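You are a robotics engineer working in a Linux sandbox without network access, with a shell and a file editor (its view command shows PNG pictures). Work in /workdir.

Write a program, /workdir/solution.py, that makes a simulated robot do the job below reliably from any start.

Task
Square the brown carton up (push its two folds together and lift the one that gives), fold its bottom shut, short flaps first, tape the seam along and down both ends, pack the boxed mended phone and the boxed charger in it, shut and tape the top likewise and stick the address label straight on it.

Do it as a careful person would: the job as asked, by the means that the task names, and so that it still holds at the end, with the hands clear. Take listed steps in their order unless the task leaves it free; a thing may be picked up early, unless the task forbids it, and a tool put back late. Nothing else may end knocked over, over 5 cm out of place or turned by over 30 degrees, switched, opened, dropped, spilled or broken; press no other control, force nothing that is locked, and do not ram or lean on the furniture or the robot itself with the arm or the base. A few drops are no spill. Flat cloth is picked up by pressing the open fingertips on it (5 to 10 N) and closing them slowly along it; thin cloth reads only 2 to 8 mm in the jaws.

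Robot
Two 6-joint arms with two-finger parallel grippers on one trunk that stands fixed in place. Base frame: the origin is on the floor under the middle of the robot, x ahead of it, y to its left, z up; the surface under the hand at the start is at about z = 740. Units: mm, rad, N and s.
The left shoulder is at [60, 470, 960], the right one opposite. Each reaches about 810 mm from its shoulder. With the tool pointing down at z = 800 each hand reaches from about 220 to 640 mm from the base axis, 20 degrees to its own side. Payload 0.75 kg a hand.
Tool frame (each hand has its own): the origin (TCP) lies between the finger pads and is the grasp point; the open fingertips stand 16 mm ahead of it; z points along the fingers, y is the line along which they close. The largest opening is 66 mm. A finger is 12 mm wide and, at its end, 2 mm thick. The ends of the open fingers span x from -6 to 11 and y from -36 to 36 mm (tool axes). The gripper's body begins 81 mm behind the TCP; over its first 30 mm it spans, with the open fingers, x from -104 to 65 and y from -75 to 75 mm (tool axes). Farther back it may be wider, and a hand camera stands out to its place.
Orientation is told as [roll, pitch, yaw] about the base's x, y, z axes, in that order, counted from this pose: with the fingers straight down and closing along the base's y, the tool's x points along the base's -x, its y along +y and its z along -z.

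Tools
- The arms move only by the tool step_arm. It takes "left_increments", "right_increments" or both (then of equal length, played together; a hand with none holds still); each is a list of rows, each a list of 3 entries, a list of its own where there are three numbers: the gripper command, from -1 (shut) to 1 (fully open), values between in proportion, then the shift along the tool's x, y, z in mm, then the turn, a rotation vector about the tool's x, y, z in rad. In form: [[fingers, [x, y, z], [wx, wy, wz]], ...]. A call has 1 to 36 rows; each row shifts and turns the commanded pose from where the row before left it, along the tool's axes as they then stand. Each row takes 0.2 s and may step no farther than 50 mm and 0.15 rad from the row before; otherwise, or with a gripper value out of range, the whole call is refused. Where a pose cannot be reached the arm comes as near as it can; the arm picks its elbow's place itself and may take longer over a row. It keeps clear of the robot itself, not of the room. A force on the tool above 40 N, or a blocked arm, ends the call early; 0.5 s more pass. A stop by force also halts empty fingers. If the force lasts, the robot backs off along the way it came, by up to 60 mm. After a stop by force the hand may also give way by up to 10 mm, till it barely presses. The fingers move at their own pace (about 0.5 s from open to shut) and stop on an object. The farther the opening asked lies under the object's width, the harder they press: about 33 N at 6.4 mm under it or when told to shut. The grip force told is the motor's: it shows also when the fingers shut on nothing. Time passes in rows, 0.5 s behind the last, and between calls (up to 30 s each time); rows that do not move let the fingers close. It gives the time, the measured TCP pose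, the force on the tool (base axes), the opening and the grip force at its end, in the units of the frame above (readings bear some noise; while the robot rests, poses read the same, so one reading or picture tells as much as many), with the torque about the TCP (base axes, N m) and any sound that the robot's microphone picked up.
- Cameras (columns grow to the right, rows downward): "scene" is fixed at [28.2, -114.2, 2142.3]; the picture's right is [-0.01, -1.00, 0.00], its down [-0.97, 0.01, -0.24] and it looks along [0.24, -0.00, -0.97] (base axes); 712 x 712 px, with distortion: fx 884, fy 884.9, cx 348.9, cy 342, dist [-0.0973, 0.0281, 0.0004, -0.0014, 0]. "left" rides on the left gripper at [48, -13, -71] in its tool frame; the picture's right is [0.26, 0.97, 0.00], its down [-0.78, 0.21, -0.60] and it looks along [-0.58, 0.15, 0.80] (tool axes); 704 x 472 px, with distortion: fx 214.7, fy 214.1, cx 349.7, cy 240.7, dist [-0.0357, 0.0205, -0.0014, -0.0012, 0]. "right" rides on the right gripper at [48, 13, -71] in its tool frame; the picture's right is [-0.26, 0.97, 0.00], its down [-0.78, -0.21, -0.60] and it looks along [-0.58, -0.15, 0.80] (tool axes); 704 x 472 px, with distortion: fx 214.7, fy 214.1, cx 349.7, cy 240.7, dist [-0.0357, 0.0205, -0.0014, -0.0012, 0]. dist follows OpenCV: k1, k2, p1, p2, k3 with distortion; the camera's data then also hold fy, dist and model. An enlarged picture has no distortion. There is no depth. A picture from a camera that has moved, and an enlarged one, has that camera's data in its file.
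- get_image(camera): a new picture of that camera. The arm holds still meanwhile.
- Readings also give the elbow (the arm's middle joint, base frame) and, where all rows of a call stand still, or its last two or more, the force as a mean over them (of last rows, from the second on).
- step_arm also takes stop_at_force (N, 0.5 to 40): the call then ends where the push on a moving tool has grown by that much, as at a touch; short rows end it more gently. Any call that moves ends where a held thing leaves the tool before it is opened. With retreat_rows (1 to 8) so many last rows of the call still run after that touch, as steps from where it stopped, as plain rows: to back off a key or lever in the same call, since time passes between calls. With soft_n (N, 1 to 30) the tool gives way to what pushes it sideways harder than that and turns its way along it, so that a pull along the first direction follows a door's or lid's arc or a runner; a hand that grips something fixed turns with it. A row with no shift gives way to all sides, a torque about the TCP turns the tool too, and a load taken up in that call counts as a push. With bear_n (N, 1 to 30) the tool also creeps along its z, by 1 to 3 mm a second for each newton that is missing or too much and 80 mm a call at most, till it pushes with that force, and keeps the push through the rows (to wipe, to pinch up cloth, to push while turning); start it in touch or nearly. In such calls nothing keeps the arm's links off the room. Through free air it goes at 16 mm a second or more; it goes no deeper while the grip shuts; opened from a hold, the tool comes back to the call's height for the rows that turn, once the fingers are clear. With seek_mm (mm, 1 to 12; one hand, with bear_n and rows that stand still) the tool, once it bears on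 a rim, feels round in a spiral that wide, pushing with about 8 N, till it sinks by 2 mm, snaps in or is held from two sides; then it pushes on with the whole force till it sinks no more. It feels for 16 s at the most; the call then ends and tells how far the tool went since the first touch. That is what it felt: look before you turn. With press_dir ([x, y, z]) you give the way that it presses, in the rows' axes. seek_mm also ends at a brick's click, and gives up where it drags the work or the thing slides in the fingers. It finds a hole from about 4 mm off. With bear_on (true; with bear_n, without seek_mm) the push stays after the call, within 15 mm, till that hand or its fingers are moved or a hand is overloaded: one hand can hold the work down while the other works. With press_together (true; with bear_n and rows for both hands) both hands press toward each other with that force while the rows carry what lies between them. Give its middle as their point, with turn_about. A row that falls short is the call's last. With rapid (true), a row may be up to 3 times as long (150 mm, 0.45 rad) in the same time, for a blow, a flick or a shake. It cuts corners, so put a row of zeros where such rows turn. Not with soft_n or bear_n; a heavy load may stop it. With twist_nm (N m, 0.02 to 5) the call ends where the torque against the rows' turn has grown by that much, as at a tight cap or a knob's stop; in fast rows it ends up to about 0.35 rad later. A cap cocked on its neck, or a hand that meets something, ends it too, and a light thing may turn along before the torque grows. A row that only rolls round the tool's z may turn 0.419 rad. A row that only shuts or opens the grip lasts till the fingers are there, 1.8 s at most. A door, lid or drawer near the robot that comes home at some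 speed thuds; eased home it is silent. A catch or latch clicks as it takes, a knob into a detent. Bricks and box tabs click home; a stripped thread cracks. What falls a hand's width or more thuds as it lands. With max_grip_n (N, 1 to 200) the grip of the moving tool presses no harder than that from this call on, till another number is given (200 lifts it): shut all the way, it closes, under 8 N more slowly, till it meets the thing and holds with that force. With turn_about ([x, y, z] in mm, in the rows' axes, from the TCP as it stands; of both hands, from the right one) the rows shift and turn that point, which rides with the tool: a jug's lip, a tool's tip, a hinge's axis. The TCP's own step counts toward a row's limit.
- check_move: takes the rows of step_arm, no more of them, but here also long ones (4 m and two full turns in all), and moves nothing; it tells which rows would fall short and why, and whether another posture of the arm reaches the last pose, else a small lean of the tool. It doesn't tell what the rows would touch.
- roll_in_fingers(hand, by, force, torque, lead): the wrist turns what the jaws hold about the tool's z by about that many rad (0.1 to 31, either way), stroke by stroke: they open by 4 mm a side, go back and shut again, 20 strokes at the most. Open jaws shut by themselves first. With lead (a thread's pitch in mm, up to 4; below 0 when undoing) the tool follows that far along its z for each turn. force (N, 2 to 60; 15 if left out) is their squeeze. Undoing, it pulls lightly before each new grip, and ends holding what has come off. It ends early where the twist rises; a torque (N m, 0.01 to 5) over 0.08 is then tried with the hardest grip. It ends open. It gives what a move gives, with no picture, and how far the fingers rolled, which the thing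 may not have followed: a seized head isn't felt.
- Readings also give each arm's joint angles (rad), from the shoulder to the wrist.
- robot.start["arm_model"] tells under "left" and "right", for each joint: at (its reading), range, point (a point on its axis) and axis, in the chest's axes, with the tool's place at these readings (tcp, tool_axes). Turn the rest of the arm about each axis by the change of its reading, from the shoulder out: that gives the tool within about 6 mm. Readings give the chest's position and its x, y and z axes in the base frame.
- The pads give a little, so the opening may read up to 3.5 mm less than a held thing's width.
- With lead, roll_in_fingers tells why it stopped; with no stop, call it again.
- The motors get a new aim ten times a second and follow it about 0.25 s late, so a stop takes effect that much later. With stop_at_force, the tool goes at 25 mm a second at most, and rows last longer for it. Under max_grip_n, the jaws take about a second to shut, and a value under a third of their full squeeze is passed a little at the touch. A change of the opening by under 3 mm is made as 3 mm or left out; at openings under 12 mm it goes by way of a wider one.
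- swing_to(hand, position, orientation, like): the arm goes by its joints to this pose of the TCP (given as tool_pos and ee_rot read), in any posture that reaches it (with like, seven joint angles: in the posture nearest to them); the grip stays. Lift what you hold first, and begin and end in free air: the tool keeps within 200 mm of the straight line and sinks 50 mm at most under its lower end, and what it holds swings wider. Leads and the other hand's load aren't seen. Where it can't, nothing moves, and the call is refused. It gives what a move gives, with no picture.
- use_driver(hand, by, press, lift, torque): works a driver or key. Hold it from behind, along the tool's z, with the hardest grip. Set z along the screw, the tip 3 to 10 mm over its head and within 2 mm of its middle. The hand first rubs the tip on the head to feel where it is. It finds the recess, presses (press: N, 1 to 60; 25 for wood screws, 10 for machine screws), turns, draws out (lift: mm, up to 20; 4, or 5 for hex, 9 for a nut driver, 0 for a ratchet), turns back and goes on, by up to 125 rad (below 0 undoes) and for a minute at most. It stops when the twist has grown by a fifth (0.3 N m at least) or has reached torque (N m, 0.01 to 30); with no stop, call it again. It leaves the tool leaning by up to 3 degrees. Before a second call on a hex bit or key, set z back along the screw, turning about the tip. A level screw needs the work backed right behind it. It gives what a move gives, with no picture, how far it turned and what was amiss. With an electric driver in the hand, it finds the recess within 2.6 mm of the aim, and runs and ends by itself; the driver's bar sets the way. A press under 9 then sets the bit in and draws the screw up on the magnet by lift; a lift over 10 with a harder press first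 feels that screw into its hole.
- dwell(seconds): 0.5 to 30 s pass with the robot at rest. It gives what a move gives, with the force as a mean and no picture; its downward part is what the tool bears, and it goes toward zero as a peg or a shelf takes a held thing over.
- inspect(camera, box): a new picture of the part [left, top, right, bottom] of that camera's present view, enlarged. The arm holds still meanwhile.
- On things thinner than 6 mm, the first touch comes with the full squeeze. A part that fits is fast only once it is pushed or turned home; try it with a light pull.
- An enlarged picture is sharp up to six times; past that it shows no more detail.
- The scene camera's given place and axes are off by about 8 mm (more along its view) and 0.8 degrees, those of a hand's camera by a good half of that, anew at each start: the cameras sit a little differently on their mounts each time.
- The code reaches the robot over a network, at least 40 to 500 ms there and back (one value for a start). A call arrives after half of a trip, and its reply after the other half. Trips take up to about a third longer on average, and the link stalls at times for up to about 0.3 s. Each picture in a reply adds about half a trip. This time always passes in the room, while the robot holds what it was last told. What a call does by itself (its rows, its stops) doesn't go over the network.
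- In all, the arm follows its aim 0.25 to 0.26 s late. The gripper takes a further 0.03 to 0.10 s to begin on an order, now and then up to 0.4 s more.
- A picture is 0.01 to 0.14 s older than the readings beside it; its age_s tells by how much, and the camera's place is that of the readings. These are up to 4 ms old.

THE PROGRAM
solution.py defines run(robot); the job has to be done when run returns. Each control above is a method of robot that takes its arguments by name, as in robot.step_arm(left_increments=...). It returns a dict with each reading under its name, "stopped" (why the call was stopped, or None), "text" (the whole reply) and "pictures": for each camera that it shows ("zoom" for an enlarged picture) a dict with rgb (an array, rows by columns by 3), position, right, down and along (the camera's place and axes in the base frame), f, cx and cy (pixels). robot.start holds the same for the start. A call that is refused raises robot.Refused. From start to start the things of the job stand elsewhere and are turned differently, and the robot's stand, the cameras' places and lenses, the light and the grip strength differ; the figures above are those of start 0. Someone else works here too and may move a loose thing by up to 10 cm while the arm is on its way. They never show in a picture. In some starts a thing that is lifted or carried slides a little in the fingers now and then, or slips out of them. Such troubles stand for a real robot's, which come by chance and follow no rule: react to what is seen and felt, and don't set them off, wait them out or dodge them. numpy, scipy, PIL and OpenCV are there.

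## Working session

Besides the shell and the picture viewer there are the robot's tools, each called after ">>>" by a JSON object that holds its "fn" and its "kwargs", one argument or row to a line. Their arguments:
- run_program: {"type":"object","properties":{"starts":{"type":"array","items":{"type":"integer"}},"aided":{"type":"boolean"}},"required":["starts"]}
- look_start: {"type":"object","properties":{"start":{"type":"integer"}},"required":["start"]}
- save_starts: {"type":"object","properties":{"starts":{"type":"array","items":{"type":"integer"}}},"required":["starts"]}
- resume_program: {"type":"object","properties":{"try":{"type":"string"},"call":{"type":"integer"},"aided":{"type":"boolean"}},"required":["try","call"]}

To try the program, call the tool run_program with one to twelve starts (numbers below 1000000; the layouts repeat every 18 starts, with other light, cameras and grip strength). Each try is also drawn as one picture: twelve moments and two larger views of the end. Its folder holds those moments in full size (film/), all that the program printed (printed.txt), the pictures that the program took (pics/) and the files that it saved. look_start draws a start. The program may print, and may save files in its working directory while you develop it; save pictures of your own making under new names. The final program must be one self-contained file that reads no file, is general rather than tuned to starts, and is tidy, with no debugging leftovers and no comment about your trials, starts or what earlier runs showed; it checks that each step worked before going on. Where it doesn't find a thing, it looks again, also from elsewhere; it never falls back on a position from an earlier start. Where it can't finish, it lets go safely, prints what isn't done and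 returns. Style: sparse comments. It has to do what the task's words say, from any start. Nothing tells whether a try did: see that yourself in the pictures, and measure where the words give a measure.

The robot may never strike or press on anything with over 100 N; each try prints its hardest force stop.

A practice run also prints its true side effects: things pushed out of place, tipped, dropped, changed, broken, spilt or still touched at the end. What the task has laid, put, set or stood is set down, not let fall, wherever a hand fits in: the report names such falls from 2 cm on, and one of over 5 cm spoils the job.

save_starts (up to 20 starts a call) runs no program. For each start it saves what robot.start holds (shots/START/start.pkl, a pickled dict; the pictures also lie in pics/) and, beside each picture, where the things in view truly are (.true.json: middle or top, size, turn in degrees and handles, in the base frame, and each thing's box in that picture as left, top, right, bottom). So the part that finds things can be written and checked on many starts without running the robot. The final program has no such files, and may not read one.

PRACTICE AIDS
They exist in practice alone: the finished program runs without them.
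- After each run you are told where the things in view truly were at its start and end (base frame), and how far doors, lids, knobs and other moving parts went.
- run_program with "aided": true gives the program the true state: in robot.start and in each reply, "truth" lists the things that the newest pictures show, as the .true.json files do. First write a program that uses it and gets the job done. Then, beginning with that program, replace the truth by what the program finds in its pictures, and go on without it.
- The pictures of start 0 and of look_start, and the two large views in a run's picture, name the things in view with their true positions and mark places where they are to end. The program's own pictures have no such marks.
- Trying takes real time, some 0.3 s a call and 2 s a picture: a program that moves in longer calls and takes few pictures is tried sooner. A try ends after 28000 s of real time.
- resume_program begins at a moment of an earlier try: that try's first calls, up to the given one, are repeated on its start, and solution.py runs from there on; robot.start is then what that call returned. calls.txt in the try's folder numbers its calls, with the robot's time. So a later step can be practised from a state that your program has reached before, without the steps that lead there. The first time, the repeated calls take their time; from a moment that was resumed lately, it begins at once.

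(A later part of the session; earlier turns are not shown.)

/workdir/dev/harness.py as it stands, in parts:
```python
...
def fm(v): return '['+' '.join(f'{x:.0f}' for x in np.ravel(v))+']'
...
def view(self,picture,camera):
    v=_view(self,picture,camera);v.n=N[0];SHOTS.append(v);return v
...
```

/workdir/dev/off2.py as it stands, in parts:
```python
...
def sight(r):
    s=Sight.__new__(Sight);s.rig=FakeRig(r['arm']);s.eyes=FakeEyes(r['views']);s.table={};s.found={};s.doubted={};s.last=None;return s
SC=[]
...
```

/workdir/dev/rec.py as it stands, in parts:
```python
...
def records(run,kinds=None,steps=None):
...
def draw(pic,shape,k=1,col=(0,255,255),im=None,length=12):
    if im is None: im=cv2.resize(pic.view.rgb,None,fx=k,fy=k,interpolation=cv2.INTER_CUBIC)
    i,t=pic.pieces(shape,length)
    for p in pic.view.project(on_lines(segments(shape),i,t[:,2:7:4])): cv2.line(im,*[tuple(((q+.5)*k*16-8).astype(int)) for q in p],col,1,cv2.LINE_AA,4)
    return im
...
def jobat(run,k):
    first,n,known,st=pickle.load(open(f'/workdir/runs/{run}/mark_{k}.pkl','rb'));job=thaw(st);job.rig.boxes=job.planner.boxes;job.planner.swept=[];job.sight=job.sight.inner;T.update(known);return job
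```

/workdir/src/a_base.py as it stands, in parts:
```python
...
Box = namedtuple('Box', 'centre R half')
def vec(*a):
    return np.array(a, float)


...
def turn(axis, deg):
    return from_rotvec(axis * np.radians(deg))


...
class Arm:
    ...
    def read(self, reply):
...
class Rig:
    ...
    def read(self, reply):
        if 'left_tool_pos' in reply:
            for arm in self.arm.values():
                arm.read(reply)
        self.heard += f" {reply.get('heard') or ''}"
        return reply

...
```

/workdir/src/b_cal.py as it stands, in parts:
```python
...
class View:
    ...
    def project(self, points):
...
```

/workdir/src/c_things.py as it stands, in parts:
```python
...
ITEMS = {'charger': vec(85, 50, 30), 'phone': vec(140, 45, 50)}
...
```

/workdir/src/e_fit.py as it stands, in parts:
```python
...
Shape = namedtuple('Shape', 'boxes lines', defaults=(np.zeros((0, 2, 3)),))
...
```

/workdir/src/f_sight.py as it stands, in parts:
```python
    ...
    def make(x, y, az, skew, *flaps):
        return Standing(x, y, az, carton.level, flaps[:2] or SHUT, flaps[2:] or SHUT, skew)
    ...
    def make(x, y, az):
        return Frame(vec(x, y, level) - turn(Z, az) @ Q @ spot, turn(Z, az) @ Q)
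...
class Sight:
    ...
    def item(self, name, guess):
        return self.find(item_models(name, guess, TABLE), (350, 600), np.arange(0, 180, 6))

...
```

```bash
cd /workdir/dev && grep "SEE item" ../runs/087_start17/log.txt ../runs/089_start17/log.txt | cut -c1-150; cat > t2.py <<'E'
exec(open('off2.py').read())
j=jobat('089_start17',13)
r=[r for r in records('089_start17',['item'],[13])][0]
print(r['args'],r['truth']['boxed mended phone'])
s=sight(r);s.rig.boxes=j.rig.boxes;s.rig.hull=j.rig.hull;s.table=j.sight.table
print(s.item(*r['args']))
for m,p,f in SC: print(fm(m.make(*f.x).half),np.round(f.x,1),round(f.score,2),f.count,round(p[0].view.f[0]))
m,p,f=SC[-1];pic=p[0];t=r['truth']['boxed mended phone'];tb=Box(vec(*t['centre'])+(2,-2,0),turn(Z,t['yaw']),ITEMS['phone']/2)
c=pic.view.project(tb.centre).astype(int)
ims=[draw(pic,Shape([b]),3)[3*c[1]-330:3*c[1]+330,max(0,3*c[0]-330):3*c[0]+330] for b in (r['result'],tb)]
cv2.imwrite('/workdir/pics/m.png',np.hstack(ims)[...,::-1])
E
python3 t2.py
```

```text
../runs/087_start17/log.txt:57 SEE item phone [254 90 765] sc0.71 err[2 -1 0 -1] 0.0s
../runs/087_start17/log.txt:74 SEE item phone [270 212 765] sc0.69 err[4 0 0 -0] 0.0s
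../runs/087_start17/log.txt:75 SEE item charger [350 76 755] sc0.69 err[3 -1 0 -0] 0.0s
../runs/087_start17/log.txt:92 SEE item charger [420 197 755] sc0.64 err[3 -2 0 -0] 0.0s
../runs/087_start17/log.txt:387 SEE item charger [420 197 755] sc0.65 err[3 -2 0 -1] 0.0s
../runs/087_start17/log.txt:411 SEE item phone [270 212 765] sc0.69 err[4 -0 0 -1] 0.0s
../runs/089_start17/log.txt:635 SEE item charger [423 206 755] sc0.72 err[3 -2 0 -1] 0.9s
../runs/089_start17/log.txt:709 SEE item phone [266 188 762] sc0.48 err[-5 10 -2 8] 0.6s
../runs/089_start17/log.txt:724 SEE item phone [266 188 762] sc0.48 err[-7 9 -2 8] 0.6s
../runs/089_start17/log.txt:736 SEE item phone [266 188 762] sc0.48 err[-7 9 -2 8] 0.6s
('phone', Box(centre=array([269.6, 212. , 765. ]), R=array([[ 1.,  0.,  0.],
       [-0.,  1.,  0.],
       [ 0.,  0.,  1.]]), half=array([70. , 22.5, 25. ]))) {'name': 'boxed mended phone', 'centre': [271.0, 178.0, 765.0], 'size': [140.0, 45.0, 50.0], 'yaw': -8.0, 'tilt': 0, 'foot_top_z': [740.0, 790.0]}
Box(centre=array([265.5, 188.1, 762.5]), R=array([[ 1.,  0.,  0.],
       [-0.,  1.,  0.],
       [ 0.,  0.,  1.]]), half=array([70. , 25. , 22.5]))
[70 22 25] [266.1 212.7  -0.2] 0.24 55 1527
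[70 22 25] [273.9 193.3  -0.5] 0.44 42 571
[70 22 25] [569.9 552.2  42.1] 0.28 12 571
[70 22 25] [559.4 561.7  53.5] 0.23 12 571
[70 22 25] [535.1 578.   65.6] 0.22 12 571
[70 22 25] [572.  545.5  29.9] 0.23 12 571
[70 25 22] [273.7 192.8   0.2] 0.52 36 571
[70 25 22] [572.7 550.6  35.6] 0.27 12 571
[70 25 22] [580.5 577.3  17.7] 0.29 12 571
[70 25 22] [519.5 586.6  77.6] 0.21 12 571
[70 25 22] [566.2 563.8  47.7] 0.17 12 571
[70 25 22] [265.5 188.1  -0.3] 0.47 43 1521
[70 22 25] [274.7 192.5  -0.5] 0.39 50 1521
[70 25 22] [580.5 577.3  17.7] 0 0 1521
```

View /workdir/pics/m.png

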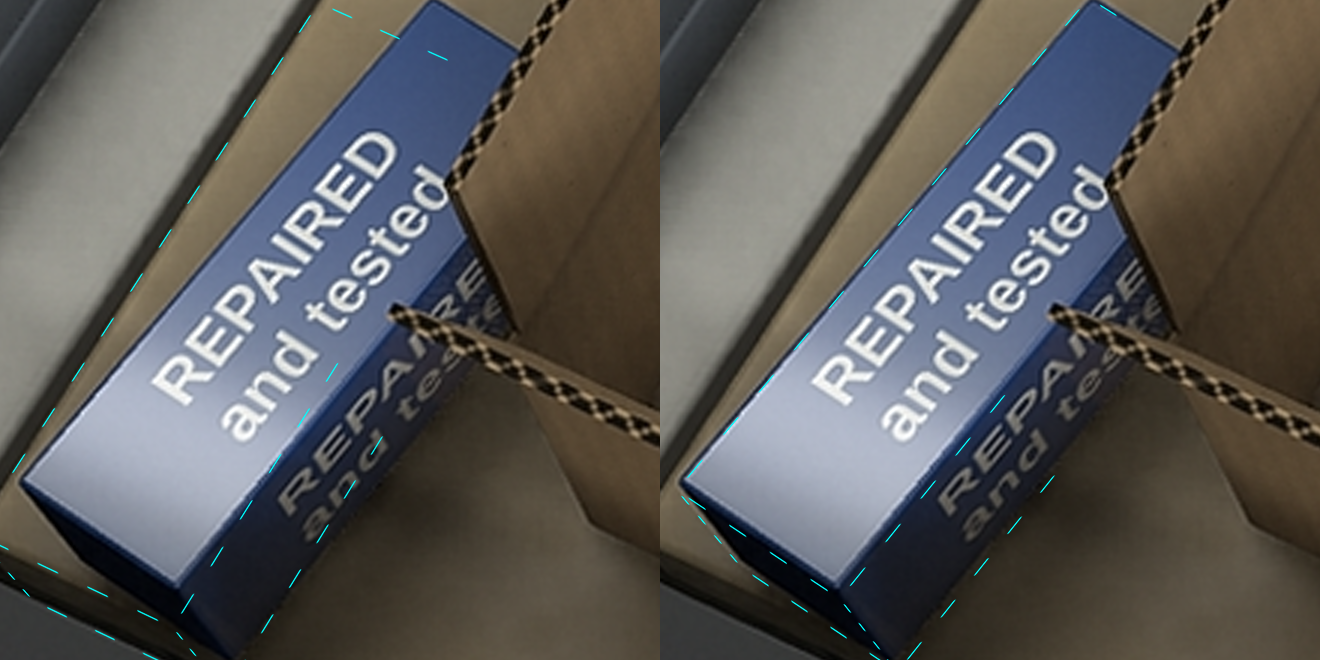

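```bash
cd /workdir && ls && wc -l src/*.py
```

```text
__pycache__
b.sh
dev
mont.py
pics
runs
shots
solution.py
src
start0
   507 src/a_base.py
   171 src/b_cal.py
   306 src/c_things.py
   228 src/d_plan.py
   167 src/e_fit.py
   350 src/f_sight.py
   622 src/g_job.py
  2351 total
```

```bash
cd /workdir && cat src/e_fit.py src/f_sight.py
```

```text
# ----------------------------------------------- fitting shapes to pictures

CORNERS = np.array(list(product((-1, 1), repeat=3)))
EDGES = np.array([(i, j) for i in range(8) for j in range(i) if i ^ j in (1, 2, 4)])

FAINT = 0.012

Shape = namedtuple('Shape', 'boxes lines', defaults=(np.zeros((0, 2, 3)),))
Fit = namedtuple('Fit', 'x score count')


def segments(shape):
    return np.vstack([shape.lines] + [(box.centre + CORNERS * box.half @ box.R.T)[EDGES] for box in shape.boxes])


def polyline(points):
    return np.stack([points[:-1], points[1:]], 1)


def arc(centre, R, radius, count, first=0, last=360):
    return polyline(centre + np.array([heading(a) for a in np.linspace(first, last, count + 1)]) * radius @ R.T)


def hidden(points, eye, boxes, balls=()):
    """Which points lie behind boxes or balls."""
    out = np.zeros(points.shape[:-1], bool)
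    for box in boxes:
        t = np.array([side * (box.half - 0.4) - (points - box.centre) @ box.R for side in (-1, 1)]) / ((eye - points) @ box.R + 1e-9)
        out |= np.maximum(t.min(0).max(-1), 0) < np.minimum(t.max(0).min(-1), 1)
    rays, far = unit(points - eye), norm(points - eye)
    for *centre, radius in balls:
        along = rays @ (centre - eye)
        out |= norm(centre - eye) ** 2 - along ** 2 + (along - np.clip(along, 0, far)) ** 2 < radius ** 2
    return out


def tones(rgb):
    """Brightness and two colour differences, all independent of the light's strength."""
    r, g, b = np.moveaxis(np.log(cv2.GaussianBlur(rgb.astype(np.float32), (0, 0), 0.7) + 15), -1, 0)
    return np.dstack([(r + g + b) / 3, 2 * (r - g), 1.2 * (g - b)])


def sample(image, pixels):
    flat = pixels.reshape(-1, 2).astype(np.float32)
    padded = np.vstack([flat, np.zeros((-len(flat) % 1000, 2), np.float32)]).reshape(-1, 1000, 2)
    values = cv2.remap(image, padded, None, cv2.INTER_LINEAR).reshape(padded.shape[0] * 1000, -1)
    return values[:len(flat)].reshape(pixels.shape[:-1] + (-1,))


class Edges:
    """The edges in a view, but for those behind the given boxes and balls."""

    def __init__(self, view, boxes=(), balls=()):
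        self.view, self.image = view, tones(view.rgb)
        self.boxes, self.balls = list(boxes), [ball for ball in balls if norm(ball[:3] - view.c) > ball[3] + 5]

    def sees(self, points, boxes=()):
        return self.view.inside(self.view.project(points), 4) & ~hidden(points, self.view.c, self.boxes + list(boxes), self.balls)

    def at(self, points):
        return sample(self.image, self.view.project(points))

    def pieces(self, shape, length):
        """The shape's edges in short pieces: the segment and the stretch of it for each one that is in view."""
        lines = segments(shape)
        counts = np.round(norm(lines[:, 1] - lines[:, 0]) / length + 0.1).astype(int)
        index = np.repeat(np.arange(len(lines)), counts)
        t = (np.concatenate([np.arange(n) for n in counts])[:, None] + np.linspace(0.1, 0.9, 9)) / counts[index, None]
        points = on_lines(lines, index, t[:, ::4])
        pixels = self.view.project(points)
        seen = self.sees(points, shape.boxes).all(1) & (norm(pixels[:, 2] - pixels[:, 0]) > 4)
        if len(shape.boxes) > 1:
            seen &= (gaps_to(shape.boxes, np.c_[points[:, 1], np.zeros(len(t))][:, None]) < 0.5).sum(1) < 2
        return index[seen], t[seen]

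    def peaks(self, pixels, normals, reach):
        """Offsets and strengths of the edges that run along each piece."""
        offsets = np.arange(-16, 17)
        profile = sample(self.image, pixels[:, :, None] + normals[:, None, None] * offsets[:, None]).mean(1)
        slope = norm(profile[:, 2:] - profile[:, :-2]) / 2
        before, here, after = slope[:, :-2], slope[:, 1:-1], slope[:, 2:]
        faint = FAINT ** 2 + (3 * np.percentile(slope, 30, axis=1, keepdims=True)) ** 2
        strength = (here > before) * (here >= after) * (abs(offsets[2:-2]) <= reach) * here ** 2 / (here ** 2 + faint)
        places = offsets[2:-2] + np.clip((after - before) / (4 * here - 2 * after - 2 * before + 1e-9), -0.5, 0.5)
        best = np.argsort(-strength, 1)[:, :8]
        return np.take_along_axis(places, best, 1), np.take_along_axis(strength, best, 1)

    def linearised(self, shapes, reach, length):
        """Per piece: how it shifts from the first shape to the others, and the edges near it."""
        index, t = self.pieces(shapes[0], length)
        if not len(index):
            return None
        pixels = self.view.project(on_lines(segments(shapes[0]), index, t))
        normals = unit(pixels[:, -1] - pixels[:, 0]) @ [[0, 1], [-1, 0]]
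        shifts = [((self.view.project(on_lines(segments(shape), index, t[:, 4:5]))[:, 0] - pixels[:, 4]) * normals).sum(1)
                  for shape in shapes[1:]]
        return np.array(shifts).reshape(-1, len(index)).T, *self.peaks(pixels, normals, reach)

    def directions(self, centre):
        """Each pixel's nearby edges as a vector of twice their angle; none where a level is hidden."""
        scale, level = self.view.f[0] / norm(self.view.c - centre), grid(centre, 450, 6)
        dy, dx = np.gradient(cv2.GaussianBlur(self.image, (0, 0), 1), axis=(0, 1))
        energy = cv2.GaussianBlur((dx * dx + dy * dy).sum(-1), (0, 0), 3) + (FAINT / 2) ** 2
        for pixel in self.view.project(level[hidden(level, self.view.c, self.boxes, self.balls)]).astype(int):
            cv2.circle(energy, pixel.tolist(), int(16 * scale + 1), 1e9, -1)
        return cv2.GaussianBlur(np.dstack([(dx * dx - dy * dy).sum(-1), 2 * (dx * dy).sum(-1)]) / energy[..., None], (0, 0), 2.5 * scale)


def on_lines(lines, index, t):
    return lines[index, None, 0] + (lines[index, None, 1] - lines[index, None, 0]) * t[..., None]


def refine(pictures, shape, x, spread, rounds=((14, 2.5), (8, 1.5), (5, 0.9)), length=12, guess=None):
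    """The parameters near x at which the shape's edges best lie on those of the pictures."""
    random, spread = np.random.default_rng(0), vec(*spread)
    x, guess = vec(*x), vec(*x if guess is None else guess)
    for reach, width in rounds:
        shapes = [shape(*x + dx) for dx in np.vstack([0 * x, np.diag(spread * 0.05)])]
        parts = [part for picture in pictures for part in [picture.linearised(shapes, reach, length)] if part]
        if not parts:
            return Fit(x, 0, 0)
        J, places, strengths = map(np.vstack, zip(*parts))
        grid = np.arange(-4 * reach - 4, 4 * reach + 5) / 4
        table = (strengths[..., None] * np.exp(-0.5 * ((grid - places[..., None]) / width) ** 2)).max(1)
        table[:, [0, -1]] = 0

        def support(steps):
            columns = np.clip(np.rint((steps @ J.T / 0.05 - grid[0]) * 4).astype(int), 0, len(grid) - 1)
            return table[np.arange(len(J)), columns].sum(-1)

        step, scatter = 0 * x, np.eye(len(x)) * min(1, reach / 10) ** 2
        for _ in range(9):
            steps = np.vstack([step, random.multivariate_normal(step, scatter, 500)])
            gain = support(steps) - 0.5 * ((steps + (x - guess) / spread) ** 2).sum(1)
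            best = steps[np.argsort(-gain)[:40]]
            step, scatter = best[0], np.cov(best.T) * 1.2 + np.eye(len(x)) * 1e-5
        x = x + step * spread
    return Fit(x, support(step) / (len(J) + 6), len(J))


def grid(centre, reach, step=5, axes=np.eye(3)):
    """Level points around a centre, as far as reach along the first two axes."""
    i, j = np.meshgrid(*[np.arange(-(k // step), k // step + 1) * step for k in np.broadcast_to(reach, 2)], indexing='ij')
    return centre + i[..., None] * axes[:, 0] + j[..., None] * axes[:, 1]


def search(picture, shape, places, azimuths, count=4):
    """The likeliest x, y and azimuth for a shape that keeps its form."""
    view, centre = picture.view, np.median(places, 0)
    field = picture.directions(centre)
    found = []
    for az in azimuths:
        placed = shape(*centre[:2], az)
        index, t = picture.pieces(placed, 12)
        if len(index) > 10:
            ends = on_lines(segments(placed), index, t[:, 3:6:2])[::len(index) // 100 + 1]
            dx, dy = unit(np.diff(view.project(ends), axis=1)[:, 0]).T
            along = sample(field, view.project(ends.mean(1) + (places - centre)[:, None])) * np.c_[dy * dy - dx * dx, -2 * dx * dy]
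            scores = along.sum(2).mean(1)
            found += [(scores[k], *places[k, :2], az) for k in np.argsort(-scores)[:25]]
    out = []
    for _, *x in sorted(found, reverse=True):
        if len(out) < count and all(norm((vec(*x) - other) * (1, 1, 1.5)) > 18 for other in out):
            out.append(x)
    return out


# ------------------------------------------------------------------- sight

def carton_boxes(middle, u, v, angle, upper, lower):
    """Walls and flaps as slabs; the flaps' angles go -u, +u, -v, +v."""
    up, boxes = np.cross(u, v), []
    w = u * cos_sin(angle)[0] + v * cos_sin(angle)[1]
    side = np.cross(w, up)
    walls = [(u * HALF_LONG * s, side * s, w, HALF_WIDE, CARD) for s in (-1, 1)] + [(w * HALF_WIDE * s, v * s, u, HALF_LONG, 0) for s in (-1, 1)]
    for (offset, out, along, half, drop), *angles in zip(walls, upper, lower):
        centre = middle + offset + out * CARD / 2
        boxes.append(Box(centre, np.array([along, out, up]).T, vec(half + 1.5, CARD / 2, HALF_HIGH - drop)))
        for end, (c, s) in zip((up, -up), map(cos_sin, angles)):
            d = end * c - out * s
            boxes.append(Box(centre + end * (HALF_HIGH - drop) + d * 38, np.array([along, out * c + end * s, d]).T,
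                             vec(half - 3, CARD / 2, 38)))
    return boxes


def lying_shape(carton):
    c, s = np.multiply(cos_sin(carton.angle), HALF_WIDE)
    return Shape(carton_boxes(carton.at(c, 0, CARD + s), carton.u, Z, carton.angle, [0] * 4, [0] * 4))


def standing_shape(carton):
    tape = [Box(carton.at(0, 0, 3.2), turn(Z, carton.az), vec(HALF_LONG, 24, 0.6))] * (carton.longs == SHUT)
    return Shape(tape + carton_boxes(carton.at(0, 0, -HALF_HIGH), carton.u, carton.v, 90 - carton.skew,
                                     carton.shorts + carton.longs, [90 * (carton.level == RIM_UPRIGHT)] * 4))


def rims(gun, *arcs):
    return np.vstack([arc(gun.p + gun.R @ (centre + Z * z), gun.R, *rest) for centre, z, *rest in arcs])


def drum_lines(gun, centre, radius, count):
    """The outline of a drum that lies on its round side, as seen from above."""
    n = gun.R[:, 2]
    rim = gun.p + gun.R @ centre + radius * np.array([lean(across(n), a) for a in np.linspace(90, 270, count)])
    return polyline(np.vstack([rim + n * 25, rim[::-1] - n * 25, rim[:1] + n * 25]))


def gun_shape(gun):
    if gun.R[2, 2] > 0.5:
        lines = [rims(gun, (ROLL, 25, 54.5, 24), (ROLL, 25, 38.4, 18), (ROLL, 25, 36.8, 18), (ROLL, 28, 14.5, 8), (ROLLER, 27, 12.5, 7))]
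    elif gun.R[2, 2] < -0.5:
        lines = [polyline(gun.p + PLATE @ gun.R.T), rims(gun, (ROLL, -25, 54.5, 10, 20, 160))]
    else:
        lines = [drum_lines(gun, ROLL, 54.5, 8), drum_lines(gun, ROLLER, 12.5, 3)]
    return Shape([Box(gun.p + gun.R @ vec(65.7, 0.5, 0), gun.R, vec(64.5, 10.8, 16.5))], np.vstack(lines))


def held_gun_shape(gun):
    """What the camera of the hand that holds it makes out."""
    gun = gun._replace(p=gun.p + gun.R @ SEEN_AHEAD)
    return Shape([], np.vstack([rectangle(gun.p + gun.R @ vec(64, 0, 13.4), *(gun.R[:, :2] * (64, 11)).T),
                                rims(gun, (ROLL, 24, 54.7, 12, 175, 365), (ROLL, 24, 37.8, 10, 175, 365),
                                     (ROLL, 28.6, 14.4, 5, 175, 365), (ROLLER, 25.6, 12.3, 4, -100, 100))]))


def rectangle(centre, along, aside):
    return polyline(centre + vec((1, 1), (1, -1), (-1, -1), (-1, 1), (1, 1)) @ [along, aside])


def label_lines(label):
    return rectangle(label.p, *(label.R[:, :2] * LABEL / 2).T)


def hanging_label_shape(arm, skew, along, aside, twist, droop, roll):
    up = arm.R[:, 1] * np.sign(arm.R[2, 1])
    d = turn(up, twist - skew) @ arm.R[:, 2]
    side = turn(d, roll) @ np.cross(up, d)
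    spine = [arm.p + arm.R[:, 2] * TIP + d * (along - 15) + side * aside]
    for bend in (0, 0.45, 0.75, 0.92, 1):
        spine.append(spine[-1] + turn(side, droop * bend) @ d * LABEL[0] / 5)
    left, right = (spine + side * LABEL[1] * k for k in (0.5, -0.5))
    return Shape([], polyline(np.vstack([left, right[::-1], left[:1]])))


def feeder_shape(label):
    return Shape([], np.vstack([label_lines(label), rectangle(label.p + label.R @ vec(30, 0, -2), *(label.R[:, :2] * (54.5, 59.3)).T)[[0, 1, 3]]]))


def leaflet_shape(leaflet):
    return Shape([], rectangle(leaflet.p + leaflet.R[:, 2] * 152.5, leaflet.R[:, 1] * 211, leaflet.R[:, 2] * 152.5))


# x holds a thing's x, y and azimuth and what else gives its shape; make turns these into the thing.
Model = namedtuple('Model', 'name make shape x spread level')


def carton_model(carton):
    if isinstance(carton, Lying):
        return Model('carton', Lying, lying_shape, carton, (6, 6, 2, 4), carton.hull().centre[2])

    def make(x, y, az, skew, *flaps):
        return Standing(x, y, az, carton.level, flaps[:2] or SHUT, flaps[2:] or SHUT, skew)
    loose = (carton.shorts + carton.longs) * (carton.longs != SHUT)
    return Model('carton', make, standing_shape, (*carton[:3], carton.skew, *loose), [6, 6, 2, 2] + [6] * len(loose), carton.level)


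def item_models(name, guess, base):
    """The item on either of its long faces."""
    def model(half):
        return Model(name, lambda x, y, az: Box(vec(x, y, base + half[2]), turn(Z, az), half), lambda box: Shape([box]),
                     placing(*guess[:2]), (5, 5, 3), base + 2 * half[2])
    half = ITEMS[name] / 2
    return [model(half) for half in sorted([half, half[[0, 2, 1]]], key=lambda half: norm(half - guess.half))]


def gun_model(guess, Q, height, spot):
    level = TABLE + height + Q[2] @ (spot - ROLL)

    def make(x, y, az):
        return Frame(vec(x, y, level) - turn(Z, az) @ Q @ spot, turn(Z, az) @ Q)
    return Model('gun', make, gun_shape, placing(guess.p + guess.R @ spot, guess.R), (5, 5, 2), level + 20)


def label_model(place, height, shape):
    return Model('label', lambda x, y, az: Frame(vec(x, y, height), turn(Z, az)), shape, place, (5, 5, 2), height)


def feeder_model(place):
    return label_model(place, TABLE + LABEL_HEIGHT, feeder_shape)


def leaflet_model(place):
    def make(x, y, az):
        return Frame(vec(x, y, TABLE), turn(Z, az) @ turn(Y, 29))
    return Model('leaflet', make, leaflet_shape, place, (6, 6, 2), TABLE + 60)


def placing(p, R):
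    return (*p[:2], azimuth(R[:, 0]))


def fitted(model, pictures, x=None, **options):
    return refine(pictures, lambda *x: model.shape(model.make(*x)), model.x if x is None else x, model.spread, **options)


# A thing's tones less the table's, weighted like this, exceed 1.
COLOURS = {'phone': vec(0, -1.5, -1.5), 'charger': vec(0, -3, 3), 'gun': vec(0, 2, -2)}
OWN_BOXES = {'gun': GUN_BOXES, 'label': ('feeder',)}
SURE, LIKELY = 0.55, 0.36
SEEN_AHEAD = vec(5.5, 0, 0)


class Sight:
    """Finds things in pictures, and sees how the work has come out."""

    def __init__(self, rig):
        self.rig, self.eyes = rig, Eyes(rig)
        self.table, self.found, self.doubted = {}, {}, {}
        self.last = self.near = None

    def edges(self, view, *names):
        """A view's edges, with the arms and all but the named things in the way."""
        skip = [box for name in names for box in OWN_BOXES.get(name, [name])]
        return Edges(view, [box for name, box in dict(self.rig.boxes, carton=self.rig.hull).items() if name not in skip],
                     np.vstack([arm.balls(arm.q) for arm in self.rig.arm.values()]))

    def close_up(self, model, x, whole=None):
        points = segments(model.shape(model.make(*x))).reshape(-1, 3)
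        self.near = self.edges(self.eyes.zoom((points.min(0) + points.max(0)) / 2, 250, whole), model.name)
        return self.near

    def glance(self, camera, *names):
        picture = self.edges(self.eyes.picture(camera), *names)
        points = grid(vec(410, -130, TABLE), (110, 280), 10)
        if picture.sees(points).sum() > 100 or camera not in self.table:
            self.table[camera] = np.median(picture.at(points[picture.sees(points)]), 0)
        return picture

    def glances(self, model):
        """The scene camera's view, and then a hand's from above one place after another."""
        yield self.glance('scene', model.name)
        for x, y in [model.x[:2]] + [(400, y) for y in (250, 20, -230, -480)]:
            side, point = SIDES[int(y < 0)], vec(np.clip(x, 300, 600), y, TABLE)
            out = heading(azimuth(point - SHOULDER[side]))
            along = lean(out, np.interp(norm(point - SHOULDER[side]), (450, 750), (5, 35)))
            with suppress(Failed):
                self.rig.park(SIDES[side == 'left'])
                self.rig.enter(side, [Pose(point - along * 270, hand(along, across(out), out), 1.0)])
                yield self.glance(side, model.name)

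    def colour(self, name, picture, points):
        """How strongly the thing's colour shows around each point of a grid."""
        return cv2.blur((picture.at(points) - self.table[picture.view.camera]) @ COLOURS[name] * picture.sees(points), (5, 5))

    def patches(self, model, picture, reach):
        """Sets of places within reach where the thing may be: where its colour is, if it has one."""
        points = grid(vec(*model.x[:2], model.level), reach)
        if model.name not in COLOURS:
            return [points.reshape(-1, 3)]
        colour = self.colour(model.name, picture, points)
        mask = cv2.dilate((colour > max(1, 0.65 * colour.max())).astype(np.uint8), np.ones((7, 7)))
        _, labels, stats, _ = cv2.connectedComponentsWithStats(mask)
        return [points[labels == k] for k in 1 + np.argsort(-stats[1:, 4])[:6]]

    def likeliest(self, models, picture, patches, turns):
        """Models and their fits, the best first."""
        found = []
        for model in models:
            def shape(*x):
                return model.shape(model.make(*x, *model.x[3:]))
            starts = [x for places in patches(model) for x in search(picture, shape, places, model.x[2] + turns)]
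            found += [(model, fitted(model, [picture], (*x, *model.x[3:]))) for x in [model.x[:3]] + starts]
        return sorted(found, key=lambda k: -k[1].score)

    def find(self, models, reach, turns):
        """The thing as one of its models has it: where it is expected, or else wherever it is seen."""
        fit = fitted(models[0], [self.close_up(models[0], models[0].x)])
        if fit.score > SURE:
            return self.keep(models[0], fit)
        for picture in self.glances(models[0]):
            found = self.likeliest(models, picture, lambda model: self.patches(model, picture, reach), turns)[:3]
            near = self.close_up(found[0][0], found[0][1].x, picture.view)
            model, fit = max([(model, fitted(model, [near], fit.x)) for model, fit in found], key=lambda k: k[1].score)
            if fit.score > LIKELY:
                return self.keep(model, fit)
        raise Failed(f'the {model.name} was not found')

    def keep(self, model, fit):
        self.found[model.name] = model._replace(x=fit.x), fit.score
        return model.make(*fit.x)

    def survey(self):
        rig = self.rig
        self.eyes.calibrate()
        self.glance('scene')
        leaflet = self.find([leaflet_model((650, -200, 0))], (180, 220), np.arange(-12, 13, 2))
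        rig.boxes['leaflet'] = Box(leaflet.p + leaflet.R @ vec(22, 0, 153), leaflet.R, vec(24, 212, 154))
        label = self.label(Frame(vec(550, 150, TABLE), np.eye(3)))
        rig.boxes['feeder'] = feeder_box(label)
        fixed = dict(rig.boxes)
        items = {name: self.item(name, Box(vec(400, 150, TABLE), np.eye(3), size / 2)) for name, size in ITEMS.items()}
        gun = self.gun(Frame(vec(250, -500, TABLE), np.eye(3)), GUN_RESTS[:1])
        rig.boxes.update(items, **gun_boxes(gun))
        flat = self.last = self.find([carton_model(Lying(400, -100, -90, 2))], (190, 220), np.arange(-39, 40, 3))
        rig.park()
        return Layout(flat, items, gun, label, fixed, *self.bare_table(items))

    def bare_table(self, items):
        """The table's front edge, and the points where it is not seen to be bare."""
        picture, points = self.glance('scene'), grid(vec(400, 100, TABLE), (300, 500))
        tone = picture.at(points) - self.table['scene']
        taken = ~picture.sees(points) | (tone[..., 0] < -0.25) & (tone[..., 1] + tone[..., 2] < -0.25) | (tone[..., 0] < -0.8)
        taken &= ~hidden(points, picture.view.c, [box._replace(half=box.half + 5) for box in items.values()])
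        taken = cv2.morphologyEx(taken.astype(np.uint8), cv2.MORPH_OPEN, np.ones((3, 3))) > 0
        kept = cv2.erode(taken.astype(np.uint8), np.ones((3, 3))) == 0
        kept[::3, ::3] = True
        clutter = points[taken & kept]
        return np.median(points[taken.argmin(0), 0, 0]), np.c_[clutter, np.zeros(len(clutter))]

    def carton(self, guess):
        """The carton, which is near the guess unless a step has left it as it was before."""
        lying = isinstance(self.last, Lying)
        states = [guess, self.last] + ([self.last._replace(angle=30)] if lying else [])
        carton = self.find([carton_model(state) for state in dict.fromkeys(states)], 130, np.arange(-88, 92, 4))
        model = carton_model(carton)
        best = fitted(model, [self.near])
        hinges = [(0, 45, 93)] * 2 + [(-20, 0, 25, 53)] * 2
        for k, angles in [(3, range(2, 115, 16))] if isinstance(carton, Lying) else zip(range(4, len(best.x)), hinges):
            for angle in angles:
                if abs(best.x[k] - angle) > 15:
                    other = fitted(model, [self.near], np.r_[best.x[:k], angle, best.x[k + 1:]], rounds=((8, 1.5), (5, 0.9)))
                    best = other if other.score > best.score + 0.03 else best
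        self.last = self.keep(model, best)
        return self.last

    def item(self, name, guess):
        return self.find(item_models(name, guess, TABLE), (350, 600), np.arange(0, 180, 6))

    def gun(self, guess, rests=GUN_RESTS):
        return self.find([gun_model(guess, *rest) for rest in rests], (500, 500), np.arange(0, 360, 3))

    def label(self, guess):
        return self.find([feeder_model(placing(*guess))], (200, 300), np.arange(-50, 51, 5))

    def confirm(self, name, *sides):
        """Fails if the thing is no longer seen where it was found, unless that doubt has just proved idle."""
        model, score = self.found[name]
        if norm(self.doubted.pop(name, np.inf) - model.x[:2]) < 5:
            return
        for camera in ('scene',) + sides:
            fit = fitted(model, [self.close_up(model, model.x) if camera == 'scene' else self.edges(self.eyes.picture(camera), name)])
            if fit.score > min(0.5, 0.8 * score) and norm(fit.x[:2] - model.x[:2]) < 7:
                return
        self.doubted[name] = model.x[:2]
        raise Failed(f'the {name} may have been moved')

    def in_hand(self, side, held, shape, spread):
        """A held thing's frame in the tool's axes, as that hand's camera sees it."""
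        arm, view = self.rig.arm[side], self.eyes.picture(side)
        coarse, fine = Edges(view.reduced(4)), Edges(view.reduced(2))

        def make(*x):
            R = from_rotvec(np.radians(x[3:]))
            return Frame(R @ held.p + x[:3], R @ held.R)

        def seen(*x):
            p, R = make(*x)
            return shape(Frame(arm.p + arm.R @ p, arm.R @ R))

        best = Fit(np.zeros(6), 0.2, 0)
        for dx, dz, pitch in product((0, -12, 12), (0, 12), (0, -10, 10)):
            start = vec(dx, 0, dz, 0, pitch, 0)
            x = refine([coarse], seen, start, spread, rounds=((10, 1.5), (5, 0.8)), length=10).x
            fit = refine([fine], seen, x, spread, rounds=((6, 1.2), (4, 0.8)), length=7, guess=start)
            best = fit if fit.score > best.score + 0.03 else best
        return make(*best.x * (vec(*spread) > 2))

    def held_item(self, held, half):
        return self.in_hand('left', held, lambda item: Shape([Box(*item, half - 0.5)]), (6, 2, 6, 4, 5, 2))

    def held_gun(self, held):
        return self.in_hand('right', held, held_gun_shape, (6, 2, 6, 1, 4, 5))

    def held_label(self, skew):
        """How far the label has slid along and aside in the left fingers, and has turned there."""
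        arm = self.rig.arm['left']
        picture = Edges(self.eyes.zoom(arm.p + arm.R[:, 2] * 50, 170))
        fit = max([refine([picture], lambda *x: hanging_label_shape(arm, skew, *x), (along, aside, twist, 23, -1), (5, 5, 4, 4, 1.5))
                   for along, aside, twist in product((2, 12), (0, -10, 10), (-1, -11, 9))], key=lambda fit: fit.score)
        return fit.x[:3] if fit.score > 0.45 else None

    def inside(self, name, carton):
        """Where the item lies in the open carton, if it does."""
        picture = Edges(self.near.view, standing_shape(carton).boxes)
        points = grid(vec(carton.x, carton.y, FLOOR + ITEMS[name][2]), (105, 70), 4, turn(Z, carton.az))
        points = points[picture.sees(points)]
        tone = picture.at(points)
        points = points[(tone - np.median(tone, 0)) @ COLOURS[name] > 0.7]
        if len(points) * 16 < 0.3 * ITEMS[name][:2].prod():
            return None
        models = item_models(name, Box(points.mean(0), np.eye(3), ITEMS[name] / 2), FLOOR)
        return self.keep(*self.likeliest(models, picture, lambda _: [points], np.arange(0, 180, 6))[0])

    def taped(self, carton):
        """Whether the seam differs in tone from the card beside it all along."""
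        tone = self.near.at(grid(carton.at(0, 0, CARD), (100, 45), 5, turn(Z, carton.az)))[::4]
        return norm(np.median(tone[:, 6:13], 1) - np.median(tone[:, [0, 1, 2, -3, -2, -1]], 1)).min() > 0.06

    def label_at(self, centre, az):
        """The azimuth of a label that lies near there, if one does."""
        model = label_model((*centre[:2], az), centre[2], lambda label: Shape([], label_lines(label)))
        picture = self.close_up(model, model.x)
        starts = search(picture, lambda *x: model.shape(model.make(*x)), grid(centre, 30, 3).reshape(-1, 3), az + np.arange(-21, 22, 3))
        fit = max([fitted(model, [picture], x) for x in [model.x] + starts], key=lambda fit: fit.score)
        return fit.x[2] if fit.score > 0.5 else None
```

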